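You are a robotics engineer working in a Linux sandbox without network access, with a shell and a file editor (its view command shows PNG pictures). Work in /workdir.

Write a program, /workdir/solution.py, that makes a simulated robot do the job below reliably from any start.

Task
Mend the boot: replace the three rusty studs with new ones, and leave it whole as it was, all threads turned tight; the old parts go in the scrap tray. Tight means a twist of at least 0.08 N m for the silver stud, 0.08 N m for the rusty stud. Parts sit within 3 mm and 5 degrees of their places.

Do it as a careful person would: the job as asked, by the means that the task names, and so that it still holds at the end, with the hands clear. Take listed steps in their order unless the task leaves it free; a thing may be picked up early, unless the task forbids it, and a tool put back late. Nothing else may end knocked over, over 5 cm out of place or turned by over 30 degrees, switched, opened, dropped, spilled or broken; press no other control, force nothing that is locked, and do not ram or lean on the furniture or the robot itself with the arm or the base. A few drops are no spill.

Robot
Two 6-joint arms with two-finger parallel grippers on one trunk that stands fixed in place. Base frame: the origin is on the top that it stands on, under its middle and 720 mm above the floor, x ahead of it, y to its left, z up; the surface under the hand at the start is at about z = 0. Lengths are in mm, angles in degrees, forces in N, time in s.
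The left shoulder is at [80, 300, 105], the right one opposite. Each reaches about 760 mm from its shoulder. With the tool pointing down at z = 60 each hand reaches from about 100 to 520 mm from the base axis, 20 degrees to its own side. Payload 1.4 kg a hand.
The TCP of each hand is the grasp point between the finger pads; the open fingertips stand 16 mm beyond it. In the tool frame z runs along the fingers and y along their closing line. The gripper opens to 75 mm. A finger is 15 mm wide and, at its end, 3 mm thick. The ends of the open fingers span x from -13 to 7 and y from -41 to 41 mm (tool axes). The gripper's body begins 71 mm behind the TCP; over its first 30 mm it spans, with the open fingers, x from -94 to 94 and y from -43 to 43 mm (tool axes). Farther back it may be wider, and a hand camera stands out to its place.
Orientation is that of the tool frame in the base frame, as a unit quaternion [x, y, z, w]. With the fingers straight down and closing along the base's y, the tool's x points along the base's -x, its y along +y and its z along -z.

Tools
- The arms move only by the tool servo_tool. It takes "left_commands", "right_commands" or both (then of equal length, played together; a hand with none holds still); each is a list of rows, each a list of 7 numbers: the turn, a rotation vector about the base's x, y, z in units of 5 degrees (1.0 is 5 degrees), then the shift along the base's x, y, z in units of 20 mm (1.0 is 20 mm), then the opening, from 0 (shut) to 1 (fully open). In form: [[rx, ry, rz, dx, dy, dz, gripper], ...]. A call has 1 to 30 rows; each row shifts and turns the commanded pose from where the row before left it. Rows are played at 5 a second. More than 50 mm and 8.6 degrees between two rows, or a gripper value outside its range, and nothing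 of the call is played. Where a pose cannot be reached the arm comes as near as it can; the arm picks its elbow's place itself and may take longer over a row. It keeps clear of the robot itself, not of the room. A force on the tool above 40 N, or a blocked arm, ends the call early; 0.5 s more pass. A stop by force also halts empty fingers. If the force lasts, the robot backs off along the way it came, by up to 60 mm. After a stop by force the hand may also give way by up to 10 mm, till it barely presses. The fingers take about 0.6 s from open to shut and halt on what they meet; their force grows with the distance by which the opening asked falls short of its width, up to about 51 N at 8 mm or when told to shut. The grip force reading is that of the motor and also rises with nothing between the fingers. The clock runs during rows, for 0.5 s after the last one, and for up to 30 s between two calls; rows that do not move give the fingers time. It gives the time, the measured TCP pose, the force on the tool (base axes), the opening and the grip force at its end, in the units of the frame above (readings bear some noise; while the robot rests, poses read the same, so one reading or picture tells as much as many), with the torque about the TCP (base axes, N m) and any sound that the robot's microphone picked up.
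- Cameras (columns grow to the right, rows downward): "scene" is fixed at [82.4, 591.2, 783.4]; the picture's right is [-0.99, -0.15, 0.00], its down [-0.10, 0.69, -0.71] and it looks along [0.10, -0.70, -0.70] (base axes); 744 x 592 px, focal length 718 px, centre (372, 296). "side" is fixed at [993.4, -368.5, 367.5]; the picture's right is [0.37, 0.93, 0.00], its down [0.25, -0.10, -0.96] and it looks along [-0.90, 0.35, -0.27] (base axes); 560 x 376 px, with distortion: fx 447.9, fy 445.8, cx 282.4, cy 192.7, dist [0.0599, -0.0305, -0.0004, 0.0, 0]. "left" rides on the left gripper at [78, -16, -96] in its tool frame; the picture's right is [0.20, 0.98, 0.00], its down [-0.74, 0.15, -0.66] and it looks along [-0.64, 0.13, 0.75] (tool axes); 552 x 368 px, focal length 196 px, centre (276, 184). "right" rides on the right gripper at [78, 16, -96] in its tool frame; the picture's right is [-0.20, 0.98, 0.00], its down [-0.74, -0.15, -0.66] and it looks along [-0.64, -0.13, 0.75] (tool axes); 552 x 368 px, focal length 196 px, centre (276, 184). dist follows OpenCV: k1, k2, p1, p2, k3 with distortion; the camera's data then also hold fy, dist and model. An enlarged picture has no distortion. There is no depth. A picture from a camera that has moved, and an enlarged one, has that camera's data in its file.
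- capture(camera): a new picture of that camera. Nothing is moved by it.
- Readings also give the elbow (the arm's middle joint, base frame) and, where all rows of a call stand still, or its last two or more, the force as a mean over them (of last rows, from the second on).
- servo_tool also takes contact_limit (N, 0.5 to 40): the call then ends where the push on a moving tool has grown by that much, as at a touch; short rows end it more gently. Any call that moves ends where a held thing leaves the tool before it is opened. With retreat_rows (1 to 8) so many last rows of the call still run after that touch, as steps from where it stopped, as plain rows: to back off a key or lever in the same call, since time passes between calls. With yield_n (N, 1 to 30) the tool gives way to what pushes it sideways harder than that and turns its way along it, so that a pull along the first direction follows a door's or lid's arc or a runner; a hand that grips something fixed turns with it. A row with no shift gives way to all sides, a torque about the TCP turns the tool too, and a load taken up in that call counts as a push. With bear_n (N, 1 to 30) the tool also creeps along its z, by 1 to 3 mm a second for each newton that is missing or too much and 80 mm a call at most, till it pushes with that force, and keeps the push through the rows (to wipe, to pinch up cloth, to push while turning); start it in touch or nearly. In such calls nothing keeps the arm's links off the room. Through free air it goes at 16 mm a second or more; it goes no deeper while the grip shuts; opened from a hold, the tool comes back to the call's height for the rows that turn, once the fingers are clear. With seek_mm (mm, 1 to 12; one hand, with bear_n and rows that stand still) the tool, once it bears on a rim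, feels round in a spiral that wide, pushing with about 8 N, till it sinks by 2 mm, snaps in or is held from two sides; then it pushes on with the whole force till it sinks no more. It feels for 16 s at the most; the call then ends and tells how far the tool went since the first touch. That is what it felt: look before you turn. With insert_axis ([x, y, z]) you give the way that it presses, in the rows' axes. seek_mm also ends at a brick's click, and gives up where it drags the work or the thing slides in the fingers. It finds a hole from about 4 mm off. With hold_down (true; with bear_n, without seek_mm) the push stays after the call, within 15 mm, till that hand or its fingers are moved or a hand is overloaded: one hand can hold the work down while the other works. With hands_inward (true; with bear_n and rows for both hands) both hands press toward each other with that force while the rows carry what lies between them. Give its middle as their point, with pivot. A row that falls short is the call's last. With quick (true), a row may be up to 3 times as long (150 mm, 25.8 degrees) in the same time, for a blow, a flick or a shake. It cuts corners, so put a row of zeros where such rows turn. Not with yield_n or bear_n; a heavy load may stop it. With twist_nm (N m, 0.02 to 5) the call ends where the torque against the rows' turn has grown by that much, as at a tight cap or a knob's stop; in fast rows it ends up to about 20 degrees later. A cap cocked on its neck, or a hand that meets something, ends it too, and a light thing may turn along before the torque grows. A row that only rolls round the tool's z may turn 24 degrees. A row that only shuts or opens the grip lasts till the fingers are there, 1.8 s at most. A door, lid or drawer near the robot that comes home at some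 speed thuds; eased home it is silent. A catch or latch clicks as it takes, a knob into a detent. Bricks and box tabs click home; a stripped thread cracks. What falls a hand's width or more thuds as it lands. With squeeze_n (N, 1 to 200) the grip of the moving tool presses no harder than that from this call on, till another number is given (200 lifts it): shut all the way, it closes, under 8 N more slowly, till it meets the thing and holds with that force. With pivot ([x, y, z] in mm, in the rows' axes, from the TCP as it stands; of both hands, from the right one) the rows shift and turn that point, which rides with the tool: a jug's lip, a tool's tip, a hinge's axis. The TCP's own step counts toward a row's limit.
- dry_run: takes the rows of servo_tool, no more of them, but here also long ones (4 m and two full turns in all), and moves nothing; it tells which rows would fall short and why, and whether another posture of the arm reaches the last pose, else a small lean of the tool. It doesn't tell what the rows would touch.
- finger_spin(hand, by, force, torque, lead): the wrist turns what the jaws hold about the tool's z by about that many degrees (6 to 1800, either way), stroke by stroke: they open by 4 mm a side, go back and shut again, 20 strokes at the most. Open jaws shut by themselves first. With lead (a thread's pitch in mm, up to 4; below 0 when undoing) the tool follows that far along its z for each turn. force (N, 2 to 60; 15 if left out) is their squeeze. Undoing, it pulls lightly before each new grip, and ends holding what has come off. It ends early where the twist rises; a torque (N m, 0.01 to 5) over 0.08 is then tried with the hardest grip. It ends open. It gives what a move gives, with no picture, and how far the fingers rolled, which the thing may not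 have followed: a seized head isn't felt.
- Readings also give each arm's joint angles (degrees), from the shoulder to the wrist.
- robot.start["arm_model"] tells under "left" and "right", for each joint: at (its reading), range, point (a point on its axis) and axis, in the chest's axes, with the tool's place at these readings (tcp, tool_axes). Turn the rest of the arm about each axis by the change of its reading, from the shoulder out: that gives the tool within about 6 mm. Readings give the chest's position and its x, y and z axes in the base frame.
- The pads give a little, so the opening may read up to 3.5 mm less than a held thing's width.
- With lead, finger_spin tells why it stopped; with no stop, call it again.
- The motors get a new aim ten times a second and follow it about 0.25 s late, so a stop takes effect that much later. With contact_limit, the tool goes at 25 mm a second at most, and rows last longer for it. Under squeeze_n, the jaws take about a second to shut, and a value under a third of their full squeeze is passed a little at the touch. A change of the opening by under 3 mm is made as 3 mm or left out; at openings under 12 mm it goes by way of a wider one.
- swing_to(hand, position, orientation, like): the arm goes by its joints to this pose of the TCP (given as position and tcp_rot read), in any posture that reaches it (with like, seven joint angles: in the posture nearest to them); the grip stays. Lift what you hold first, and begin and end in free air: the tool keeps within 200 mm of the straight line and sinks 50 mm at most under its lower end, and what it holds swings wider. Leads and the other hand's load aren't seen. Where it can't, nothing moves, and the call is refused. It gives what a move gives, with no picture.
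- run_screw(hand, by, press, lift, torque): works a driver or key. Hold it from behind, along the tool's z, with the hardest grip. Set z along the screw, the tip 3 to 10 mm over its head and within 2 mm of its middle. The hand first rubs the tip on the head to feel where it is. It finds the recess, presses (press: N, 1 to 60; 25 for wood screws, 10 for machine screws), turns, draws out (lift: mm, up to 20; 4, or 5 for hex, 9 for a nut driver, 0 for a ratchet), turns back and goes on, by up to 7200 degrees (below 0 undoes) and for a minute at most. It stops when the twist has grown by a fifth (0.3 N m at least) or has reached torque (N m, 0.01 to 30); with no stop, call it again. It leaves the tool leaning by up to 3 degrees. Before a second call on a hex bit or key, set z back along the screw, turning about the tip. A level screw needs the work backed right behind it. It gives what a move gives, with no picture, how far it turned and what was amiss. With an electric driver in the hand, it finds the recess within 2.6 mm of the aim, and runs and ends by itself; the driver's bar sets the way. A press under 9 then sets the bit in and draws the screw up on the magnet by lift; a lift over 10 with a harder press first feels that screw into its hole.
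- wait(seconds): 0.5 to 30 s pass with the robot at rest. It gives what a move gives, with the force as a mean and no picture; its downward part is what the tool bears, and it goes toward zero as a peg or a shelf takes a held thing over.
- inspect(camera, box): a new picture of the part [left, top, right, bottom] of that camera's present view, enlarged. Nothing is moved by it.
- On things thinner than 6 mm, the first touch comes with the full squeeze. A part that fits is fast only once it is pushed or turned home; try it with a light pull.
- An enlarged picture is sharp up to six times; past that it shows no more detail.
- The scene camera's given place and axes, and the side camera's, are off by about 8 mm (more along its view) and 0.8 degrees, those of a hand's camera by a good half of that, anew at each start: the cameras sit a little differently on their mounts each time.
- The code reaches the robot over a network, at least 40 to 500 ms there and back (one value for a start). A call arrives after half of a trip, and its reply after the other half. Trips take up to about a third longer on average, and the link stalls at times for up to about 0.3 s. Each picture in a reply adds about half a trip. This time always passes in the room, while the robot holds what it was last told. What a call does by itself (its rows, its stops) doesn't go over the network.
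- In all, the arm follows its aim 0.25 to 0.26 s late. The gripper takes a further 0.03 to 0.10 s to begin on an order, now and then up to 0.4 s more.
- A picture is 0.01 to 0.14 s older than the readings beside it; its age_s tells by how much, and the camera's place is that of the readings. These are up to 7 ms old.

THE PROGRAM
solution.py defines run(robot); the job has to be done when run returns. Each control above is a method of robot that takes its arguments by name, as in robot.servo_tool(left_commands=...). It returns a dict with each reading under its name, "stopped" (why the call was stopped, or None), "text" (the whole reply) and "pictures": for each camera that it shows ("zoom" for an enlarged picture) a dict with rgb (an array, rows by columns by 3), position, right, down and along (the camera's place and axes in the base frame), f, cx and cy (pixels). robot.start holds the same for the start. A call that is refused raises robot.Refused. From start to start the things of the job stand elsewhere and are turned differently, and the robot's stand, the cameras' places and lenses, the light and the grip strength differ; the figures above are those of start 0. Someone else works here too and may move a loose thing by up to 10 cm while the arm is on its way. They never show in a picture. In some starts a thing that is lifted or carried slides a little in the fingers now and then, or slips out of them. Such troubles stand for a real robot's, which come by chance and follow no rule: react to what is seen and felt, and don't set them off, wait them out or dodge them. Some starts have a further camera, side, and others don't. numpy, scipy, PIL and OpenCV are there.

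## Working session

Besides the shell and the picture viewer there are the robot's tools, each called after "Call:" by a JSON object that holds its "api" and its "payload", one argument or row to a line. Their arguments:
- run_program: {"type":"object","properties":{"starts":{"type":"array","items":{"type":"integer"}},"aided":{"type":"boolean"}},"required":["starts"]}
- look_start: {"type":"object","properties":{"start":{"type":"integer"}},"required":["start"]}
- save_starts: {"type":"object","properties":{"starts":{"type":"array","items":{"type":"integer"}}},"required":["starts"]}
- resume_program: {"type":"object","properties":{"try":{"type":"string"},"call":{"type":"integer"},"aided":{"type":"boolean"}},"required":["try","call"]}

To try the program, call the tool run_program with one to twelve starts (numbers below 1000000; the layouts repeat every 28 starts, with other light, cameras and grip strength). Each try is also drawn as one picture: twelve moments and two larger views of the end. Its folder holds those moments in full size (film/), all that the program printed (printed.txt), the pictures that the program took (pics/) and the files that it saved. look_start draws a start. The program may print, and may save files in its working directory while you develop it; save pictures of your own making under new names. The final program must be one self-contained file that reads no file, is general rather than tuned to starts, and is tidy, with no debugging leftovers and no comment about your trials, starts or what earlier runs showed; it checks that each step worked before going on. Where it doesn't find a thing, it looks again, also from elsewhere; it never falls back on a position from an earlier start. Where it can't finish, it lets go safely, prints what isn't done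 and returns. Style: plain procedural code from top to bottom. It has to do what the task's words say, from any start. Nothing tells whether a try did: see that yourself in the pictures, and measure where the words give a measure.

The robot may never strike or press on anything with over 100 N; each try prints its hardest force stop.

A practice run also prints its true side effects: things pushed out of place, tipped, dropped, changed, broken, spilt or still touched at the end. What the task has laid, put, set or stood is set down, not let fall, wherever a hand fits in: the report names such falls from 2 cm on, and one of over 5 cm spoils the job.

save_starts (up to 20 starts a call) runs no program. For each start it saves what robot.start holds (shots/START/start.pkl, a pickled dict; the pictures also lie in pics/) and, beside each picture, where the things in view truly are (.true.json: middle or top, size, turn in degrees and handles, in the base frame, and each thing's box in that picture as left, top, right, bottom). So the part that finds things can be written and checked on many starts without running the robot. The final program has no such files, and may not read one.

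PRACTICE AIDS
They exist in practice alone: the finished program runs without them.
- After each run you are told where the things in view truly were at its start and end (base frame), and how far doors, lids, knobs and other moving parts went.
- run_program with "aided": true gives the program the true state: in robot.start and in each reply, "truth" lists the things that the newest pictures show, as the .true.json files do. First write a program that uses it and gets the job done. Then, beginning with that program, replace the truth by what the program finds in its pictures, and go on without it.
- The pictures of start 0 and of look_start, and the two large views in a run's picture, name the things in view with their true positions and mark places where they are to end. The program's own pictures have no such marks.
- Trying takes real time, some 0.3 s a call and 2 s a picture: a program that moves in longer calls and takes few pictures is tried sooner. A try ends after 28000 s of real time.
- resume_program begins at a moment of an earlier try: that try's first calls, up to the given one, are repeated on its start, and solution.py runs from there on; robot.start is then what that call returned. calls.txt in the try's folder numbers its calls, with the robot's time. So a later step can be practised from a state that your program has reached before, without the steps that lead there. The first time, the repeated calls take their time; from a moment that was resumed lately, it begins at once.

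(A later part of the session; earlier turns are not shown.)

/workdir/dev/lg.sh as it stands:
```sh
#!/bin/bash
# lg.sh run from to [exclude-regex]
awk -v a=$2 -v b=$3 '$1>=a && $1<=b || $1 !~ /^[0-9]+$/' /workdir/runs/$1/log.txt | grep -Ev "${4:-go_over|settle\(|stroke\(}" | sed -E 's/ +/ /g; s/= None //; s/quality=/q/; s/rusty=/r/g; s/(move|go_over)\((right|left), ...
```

View /workdir/pics/v.png

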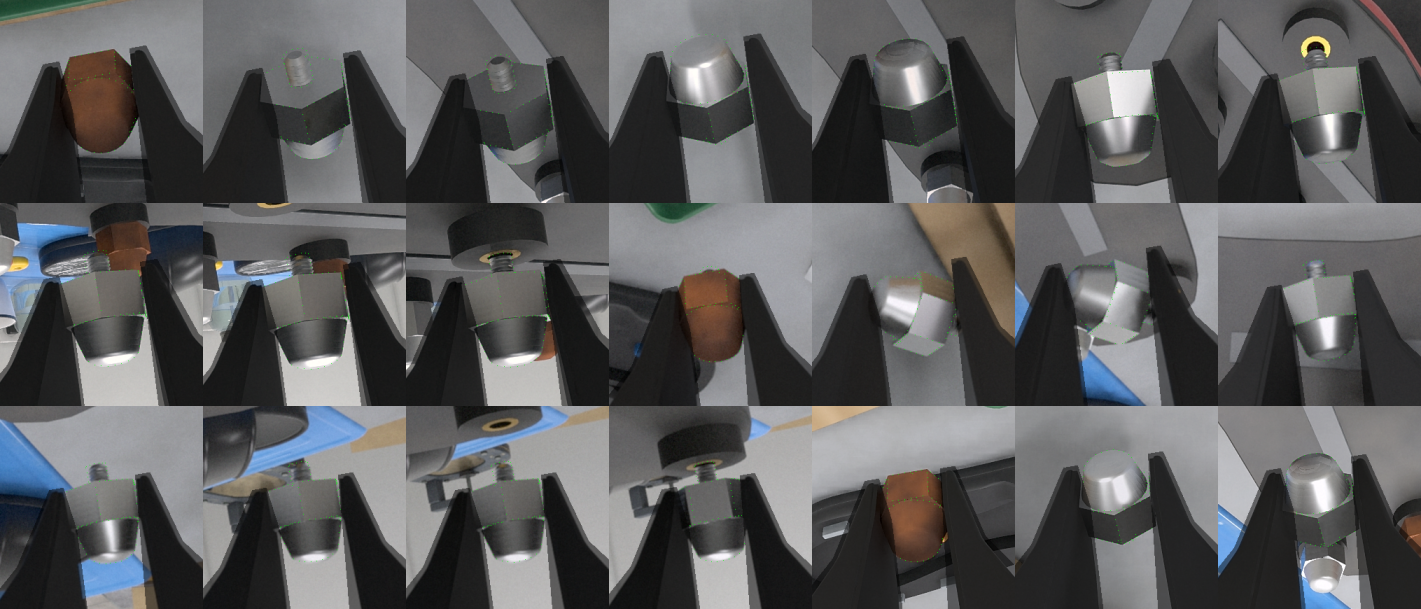

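```bash
cd /workdir; W=230 dev/lg.sh 020_start0 222 262 'go_over|stroke\(' | cut -c1-230; echo; W=230 dev/lg.sh 020_start2 196 212 'go_over|stroke\('; grep -n "holds_twist" -A12 runs/020_start2/log.txt | cut -c1-220 | tail -22
```

```text
 222 334 measure_held(right) = True ([1,-0.2,11.7], <y-180 z[-0.72,0,-0.69]>) world ([149.8,-97.3,137.4], <y-226 z[0.68,-0.71,0.19]>)TRUE silver [162, -95, 138] yaw44.0 tilt77 z[127, 149] 
 222 334 plan_standing(right, 4) = <y-260 z[-0.13,0.71,-0.69]> 
 222 334 > stand_in_hole(right, 4)
 224 338 refind boot q0.74 d [1.8,-2.1,1.2] [0.6,1,0.1]
 225 338 measure_held(right) = True ([1.7,-0,10.8], <y-181 z[-0.72,0.03,-0.7]>) world ([111.2,-92.8,168.5], <y-104 z[0.15,0.69,0.71]>)TRUE silver [121, -88, 169] yaw165.0 tilt44 z[154, 184] 
 225 338 plan_standing(right, 4) = <y50 z[0.45,0.56,-0.7]> 
 227 340 refind boot q0.76 d [1,3,0.9] [1.2,0.2,0.1]
 228 340 measure_held(right) = True ([2.3,0,10.5], <y-180 z[-0.74,0.02,-0.67]>) world ([118.4,-77.6,154.3], <y-130 z[0.02,0.03,1]>)TRUE silver [129, -74, 156] yaw140.0 tilt1 z[144, 169] 
 229 342 move([117.4,-79.7,145.2], <y51 z[0.46,0.58,-0.67]>) -> r [114.9,-79.3,146.4] <y51 z[0.45,0.58,-0.67]> F[0, 0.7, 1.7] Tz0.0 w18.5 g23.7 
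 230 342 refind boot q0.74 d [0,0.3,-0.3] [-0.1,-0,0.1]
 231 342 measure_held(right) = True ([0.9,-0,11.7], <y-180 z[-0.72,-0,-0.7]>) world ([119.8,-73.1,138], <y-129 z[-0.01,-0.04,1]>)TRUE silver [130, -71, 140] yaw141.0 tilt3 z[127, 153] 
 232 343 move([116.4,-80.7,137.4], <y51 z[0.45,0.56,-0.7]>) -> r [116.5,-80.9,134.3] <y51 z[0.45,0.55,-0.7]> F[-1.1, -1.2, -0.1] Tz0.0 w18.5 g24.2 
 233 343 refind boot q0.68 d [0.6,-0.2,-0.7] [0,-0,-0.2]
 233 343 settle(right, [121.4,-74.8,116], <y51 z[0.45,0.56,-0.7]>, [8.4,-0,19.1], 1.00, 3) -> r [116.4,-80.8,134.9] <y51 z[0.45,0.55,-0.7]> F[-1.1, -1.2, -0.1] Tz0.0 w18.5 g24.2 
 234 344 move([116.4,-80.8,130.9], <y51 z[0.45,0.56,-0.7]>) -> r [116.3,-81.2,133.8] <y51 z[0.45,0.56,-0.7]> F[-0.2, 1.7, 0] Tz-0.02 w18.5 g24.7 
 235 345 move([119,-77.7,130.9], <y51 z[0.45,0.56,-0.7]>) -> r [117.1,-80.8,131.6] <y52 z[0.44,0.56,-0.7]> F[-6, -6.2, 9.1] Tz-0.12 w18.5 g23.9 
 236 346 move([113.3,-84.7,130.9], <y51 z[0.45,0.56,-0.7]>) -> r [115.1,-80.7,133.7] <y51 z[0.46,0.56,-0.69]> F[3.9, 3.1, -3.9] Tz0.08 w18.5 g23.7 
 237 348 move([119.6,-76.9,130.9], <y51 z[0.45,0.56,-0.7]>) -> r [117.5,-80.5,132.2] <y52 z[0.44,0.55,-0.71]> F[-5, -6, 1.8] Tz-0.08 w18.5 g24.0 
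 238 348 refind boot q0.66 d [0.9,0.5,-1.9] [-0.4,-0,-0]
 239 348 measure_held(right) = True ([1.1,-0,11.5], <y-181 z[-0.72,-0,-0.69]>) world ([121.8,-74.9,124.5], <y-127 z[0.02,0.01,1]>)TRUE silver [131, -73, 126] yaw143.0 tilt0 z[114, 138] 
 240 349 move([116.3,-80.6,131.9], <y51 z[0.45,0.56,-0.7]>) -> r [115.2,-80.9,134.6] <y51 z[0.44,0.56,-0.7]> F[-0.1, -2.8, 4.4] Tz0.05 w18.5 g24.2 
 242 352 move([115.6,-81,158.9], <y51 z[0.44,0.56,-0.7]>) -> r [115.5,-79.5,158.1] <y52 z[0.44,0.57,-0.7]> F[0.8, 0.1, -0.6] Tz0.0 w29.5 g0.0 
 242 352 > screw_in(4)
 242 352 > begin_strokes(4)
 244 354 refind boot q0.77 d [-2.7,-3.8,3] [-0.1,1.3,0.3]
 246 356 move([120.8,-74.9,160.5], <y75 z[0,0,-1]>) -> r [120,-74.1,160.8] <y75 z[0,0.01,-1]> F[0.3, 0.3, 1.1] Tz-0.07 w29.5 g0.1 
 247 356 refind boot q0.76 d [-1.9,1.2,0.9] [0.3,0.7,0.3]
 248 356 seated_stud(right, 4) = {out=5.70 flats=23.66 rFalse} TRUE silver [131, -73, 126] yaw143.0 tilt0 z[114, 138] 
 249 358 move([120.6,-74.6,134.4], <y75 z[0,0,-1]>) -> r [120.6,-75.1,135.1] <y75 z[0,0,-1]> F[0.5, 1.5, 1] Tz0.03 w29.5 g0.0 
 249 358 < begin_strokes = {hand=right k=4 lean=0 least=-45.12 greatest=194.88 merit=182.40 yaw=74.88 out=5.70 flats=23.66 rFalse} 
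 252 360 refind boot q0.79 d [0.8,0.5,0.1] [-0,-0.3,0]
 253 361 settle(right, [120.7,-74.5,121.2], <y-216 z[0,0,-1]>, [0,0,13], 1.30, 2) -> r [119.8,-74.5,134.7] <y-216 z[-0,-0,-1]> F[0.2, -0.5, 0.1] Tz-0.01 w29.5 g0.0 
 254 363 shut(right, 25) = 16.30 -> r [120.6,-74,134.4] <y-216 z[-0,0,-1]> F[-0.3, 0.7, 3.3] Tz0.01 w16.3 g25.1 
 258 371 refind boot q0.73 d [1.5,0.2,-0.8] [-0.1,-0.3,-0.1]
 260 373 settle(right, [120.9,-74.4,121.1], <y-165 z[0,0,-1]>, [0,0,13], 1.30, 2) -> r [120.8,-75.2,133.7] <y-165 z[-0.01,-0,-1]> F[0.4, 1.2, -0.8] Tz-0.02 w31.2 g0.1 
 261 375 shut(right, 25) = 16.30 -> r [120.9,-74.5,133.7] <y-165 z[-0.01,0,-1]> F[-0.2, -0.4, -0.1] Tz-0.01 w16.3 g22.8 

 196 330 measure_held(right) = True ([1.3,0,13.7], <y-229 z[-0.74,0.02,-0.67]>) world ([183.2,150.9,149.4], <y-51 z[0.02,0.06,1]>)TRUE silver [194, 154, 151] yaw162.0 tilt1 z[138, 163] 
 197 332 move([179.5,142.9,146.6], <y70 z[0.24,0.7,-0.67]>) -> r [178.5,142.4,144.2] <y70 z[0.24,0.7,-0.68]> F[0.5, 2.4, 0.6] Tz0.03 w18.4 g21.4 
 198 332 refind boot q0.73 d [-2.1,0.3,0.1] [-0.2,-0.1,-0]
 199 332 measure_held(right) = True ([1.4,-0,13.5], <y-229 z[-0.74,0.03,-0.67]>) world ([182.4,150.7,134.3], <y-51 z[-0.01,0.01,1]>)TRUE silver [194, 154, 136] yaw162.0 tilt4 z[123, 149] 
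 200 334 move([178.6,143.2,138.6], <y70 z[0.23,0.71,-0.67]>) -> r [179.3,144.6,142.1] <y70 z[0.23,0.71,-0.66]> F[0, 0.7, 2.4] Tz0.02 w18.4 g21.1 
 201 334 refind boot q0.70 d [-0.9,-0.1,-0.9] [0.2,-0.1,-0]
 204 337 settle(right, [181,151.7,116], <y70 z[0.23,0.71,-0.67]>, [9.1,-0.4,20.6], 1.00, 3) -> r [177.8,141.6,134.9] <y70 z[0.23,0.7,-0.68]> F[-0.1, -3.4, 0.1] Tz-0.01 w16.6 g23.3 
 205 338 move([178.2,143,132.1], <y70 z[0.23,0.71,-0.67]>) -> r [178.1,141.3,134.7] <y70 z[0.23,0.7,-0.68]> F[0.2, 0.1, 4] Tz0.01 w16.4 g22.7 
 206 340 move([179.5,146.8,132.1], <y70 z[0.23,0.71,-0.67]>) -> r [178.2,141.9,134.7] <y70 z[0.23,0.7,-0.68]> F[-1.9, -6.5, 1.5] Tz0.0 w16.4 g22.9 
 207 341 move([176.5,138.3,132.1], <y70 z[0.23,0.71,-0.67]>) -> r [177.3,141.6,135.3] <y71 z[0.23,0.71,-0.66]> F[2.1, 5.2, 1] Tz-0.03 w16.4 g23.0 
 208 343 move([179.8,147.7,132.1], <y70 z[0.23,0.71,-0.67]>) -> r [178.4,141.9,134.3] <y70 z[0.23,0.7,-0.68]> F[-2.2, -8.1, -0.6] Tz0.01 w16.4 g23.3 
 209 343 refind boot q0.67 d [0.5,0.2,0.2] [-0.3,0.1,-0.2]
 210 343 measure_held(right) = True ([0.2,-0.3,15.1], <y-265 z[-0.72,0.05,-0.69]>) world ([181.8,152,124.1], <y-23 z[-0.03,-0.01,1]>)TRUE silver [192, 153, 126] yaw130.0 tilt0 z[114, 138] 
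 211 344 move([177.8,141.7,133.8], <y70 z[0.23,0.71,-0.67]>) -> r [177.8,141.4,135.5] <y70 z[0.23,0.7,-0.67]> F[0.5, 3.2, 1.2] Tz-0.01 w16.4 g23.3 
272: 273    486    > holds_twist({hand=left k=0 lean=0 least=-170.03 greatest=69.97 merit=182.40 yaw=-96.55 out=0.71 flats=-96.55 rusty=False})
273- 276    489     refind boot q0.79 d [0.1,0.8,0.9] [-0.5,1.2,-0.5]
274- 277    490     settle(left, [182.1,152.0,118.9], <y23 z[0.0,0.0,-1.0]>, [0.0,0.0,13.0], 1.30, 2) = None -> l [182.0,151.3,131.9] <y25 z[0.01,0.01,-1.0]> F[-1.5, 0.8, 0.1] Tz0.02 w31.3 g0.0  
275- 278    494     shut(left, 22) = 16.40 -> l [180.9,152.6,131.7] <y24 z[0.0,0.01,-1.0]> F[-0.5, -0.6, 0.7] Tz-0.05 w16.4 g17.6  
276: 283    500    < holds_twist = True  
277- 285    502    move(left, [182.1,152.0,153.5], <y11 z[0.0,0.0,-1.0]>) = None -> l [183.1,152.3,151.2] <y11 z[-0.0,-0.0,-1.0]> F[-1.0, -0.1, -1.3] Tz-0.07 w31.0 g0.0  
278- 286    502    refind boot q0.77 d [-1.1,0.7,-1.0] [0.4,0.2,0.1]
279- 287    502    seated_stud(left, 0) = {out=0.56 flats=79.37 rusty=False} TRUE silver [192.0, 153.0, 120.0] yaw-159.0 tilt0 z[108.0, 133.0] 
280- 287    502  END real 733 cpu 40
```

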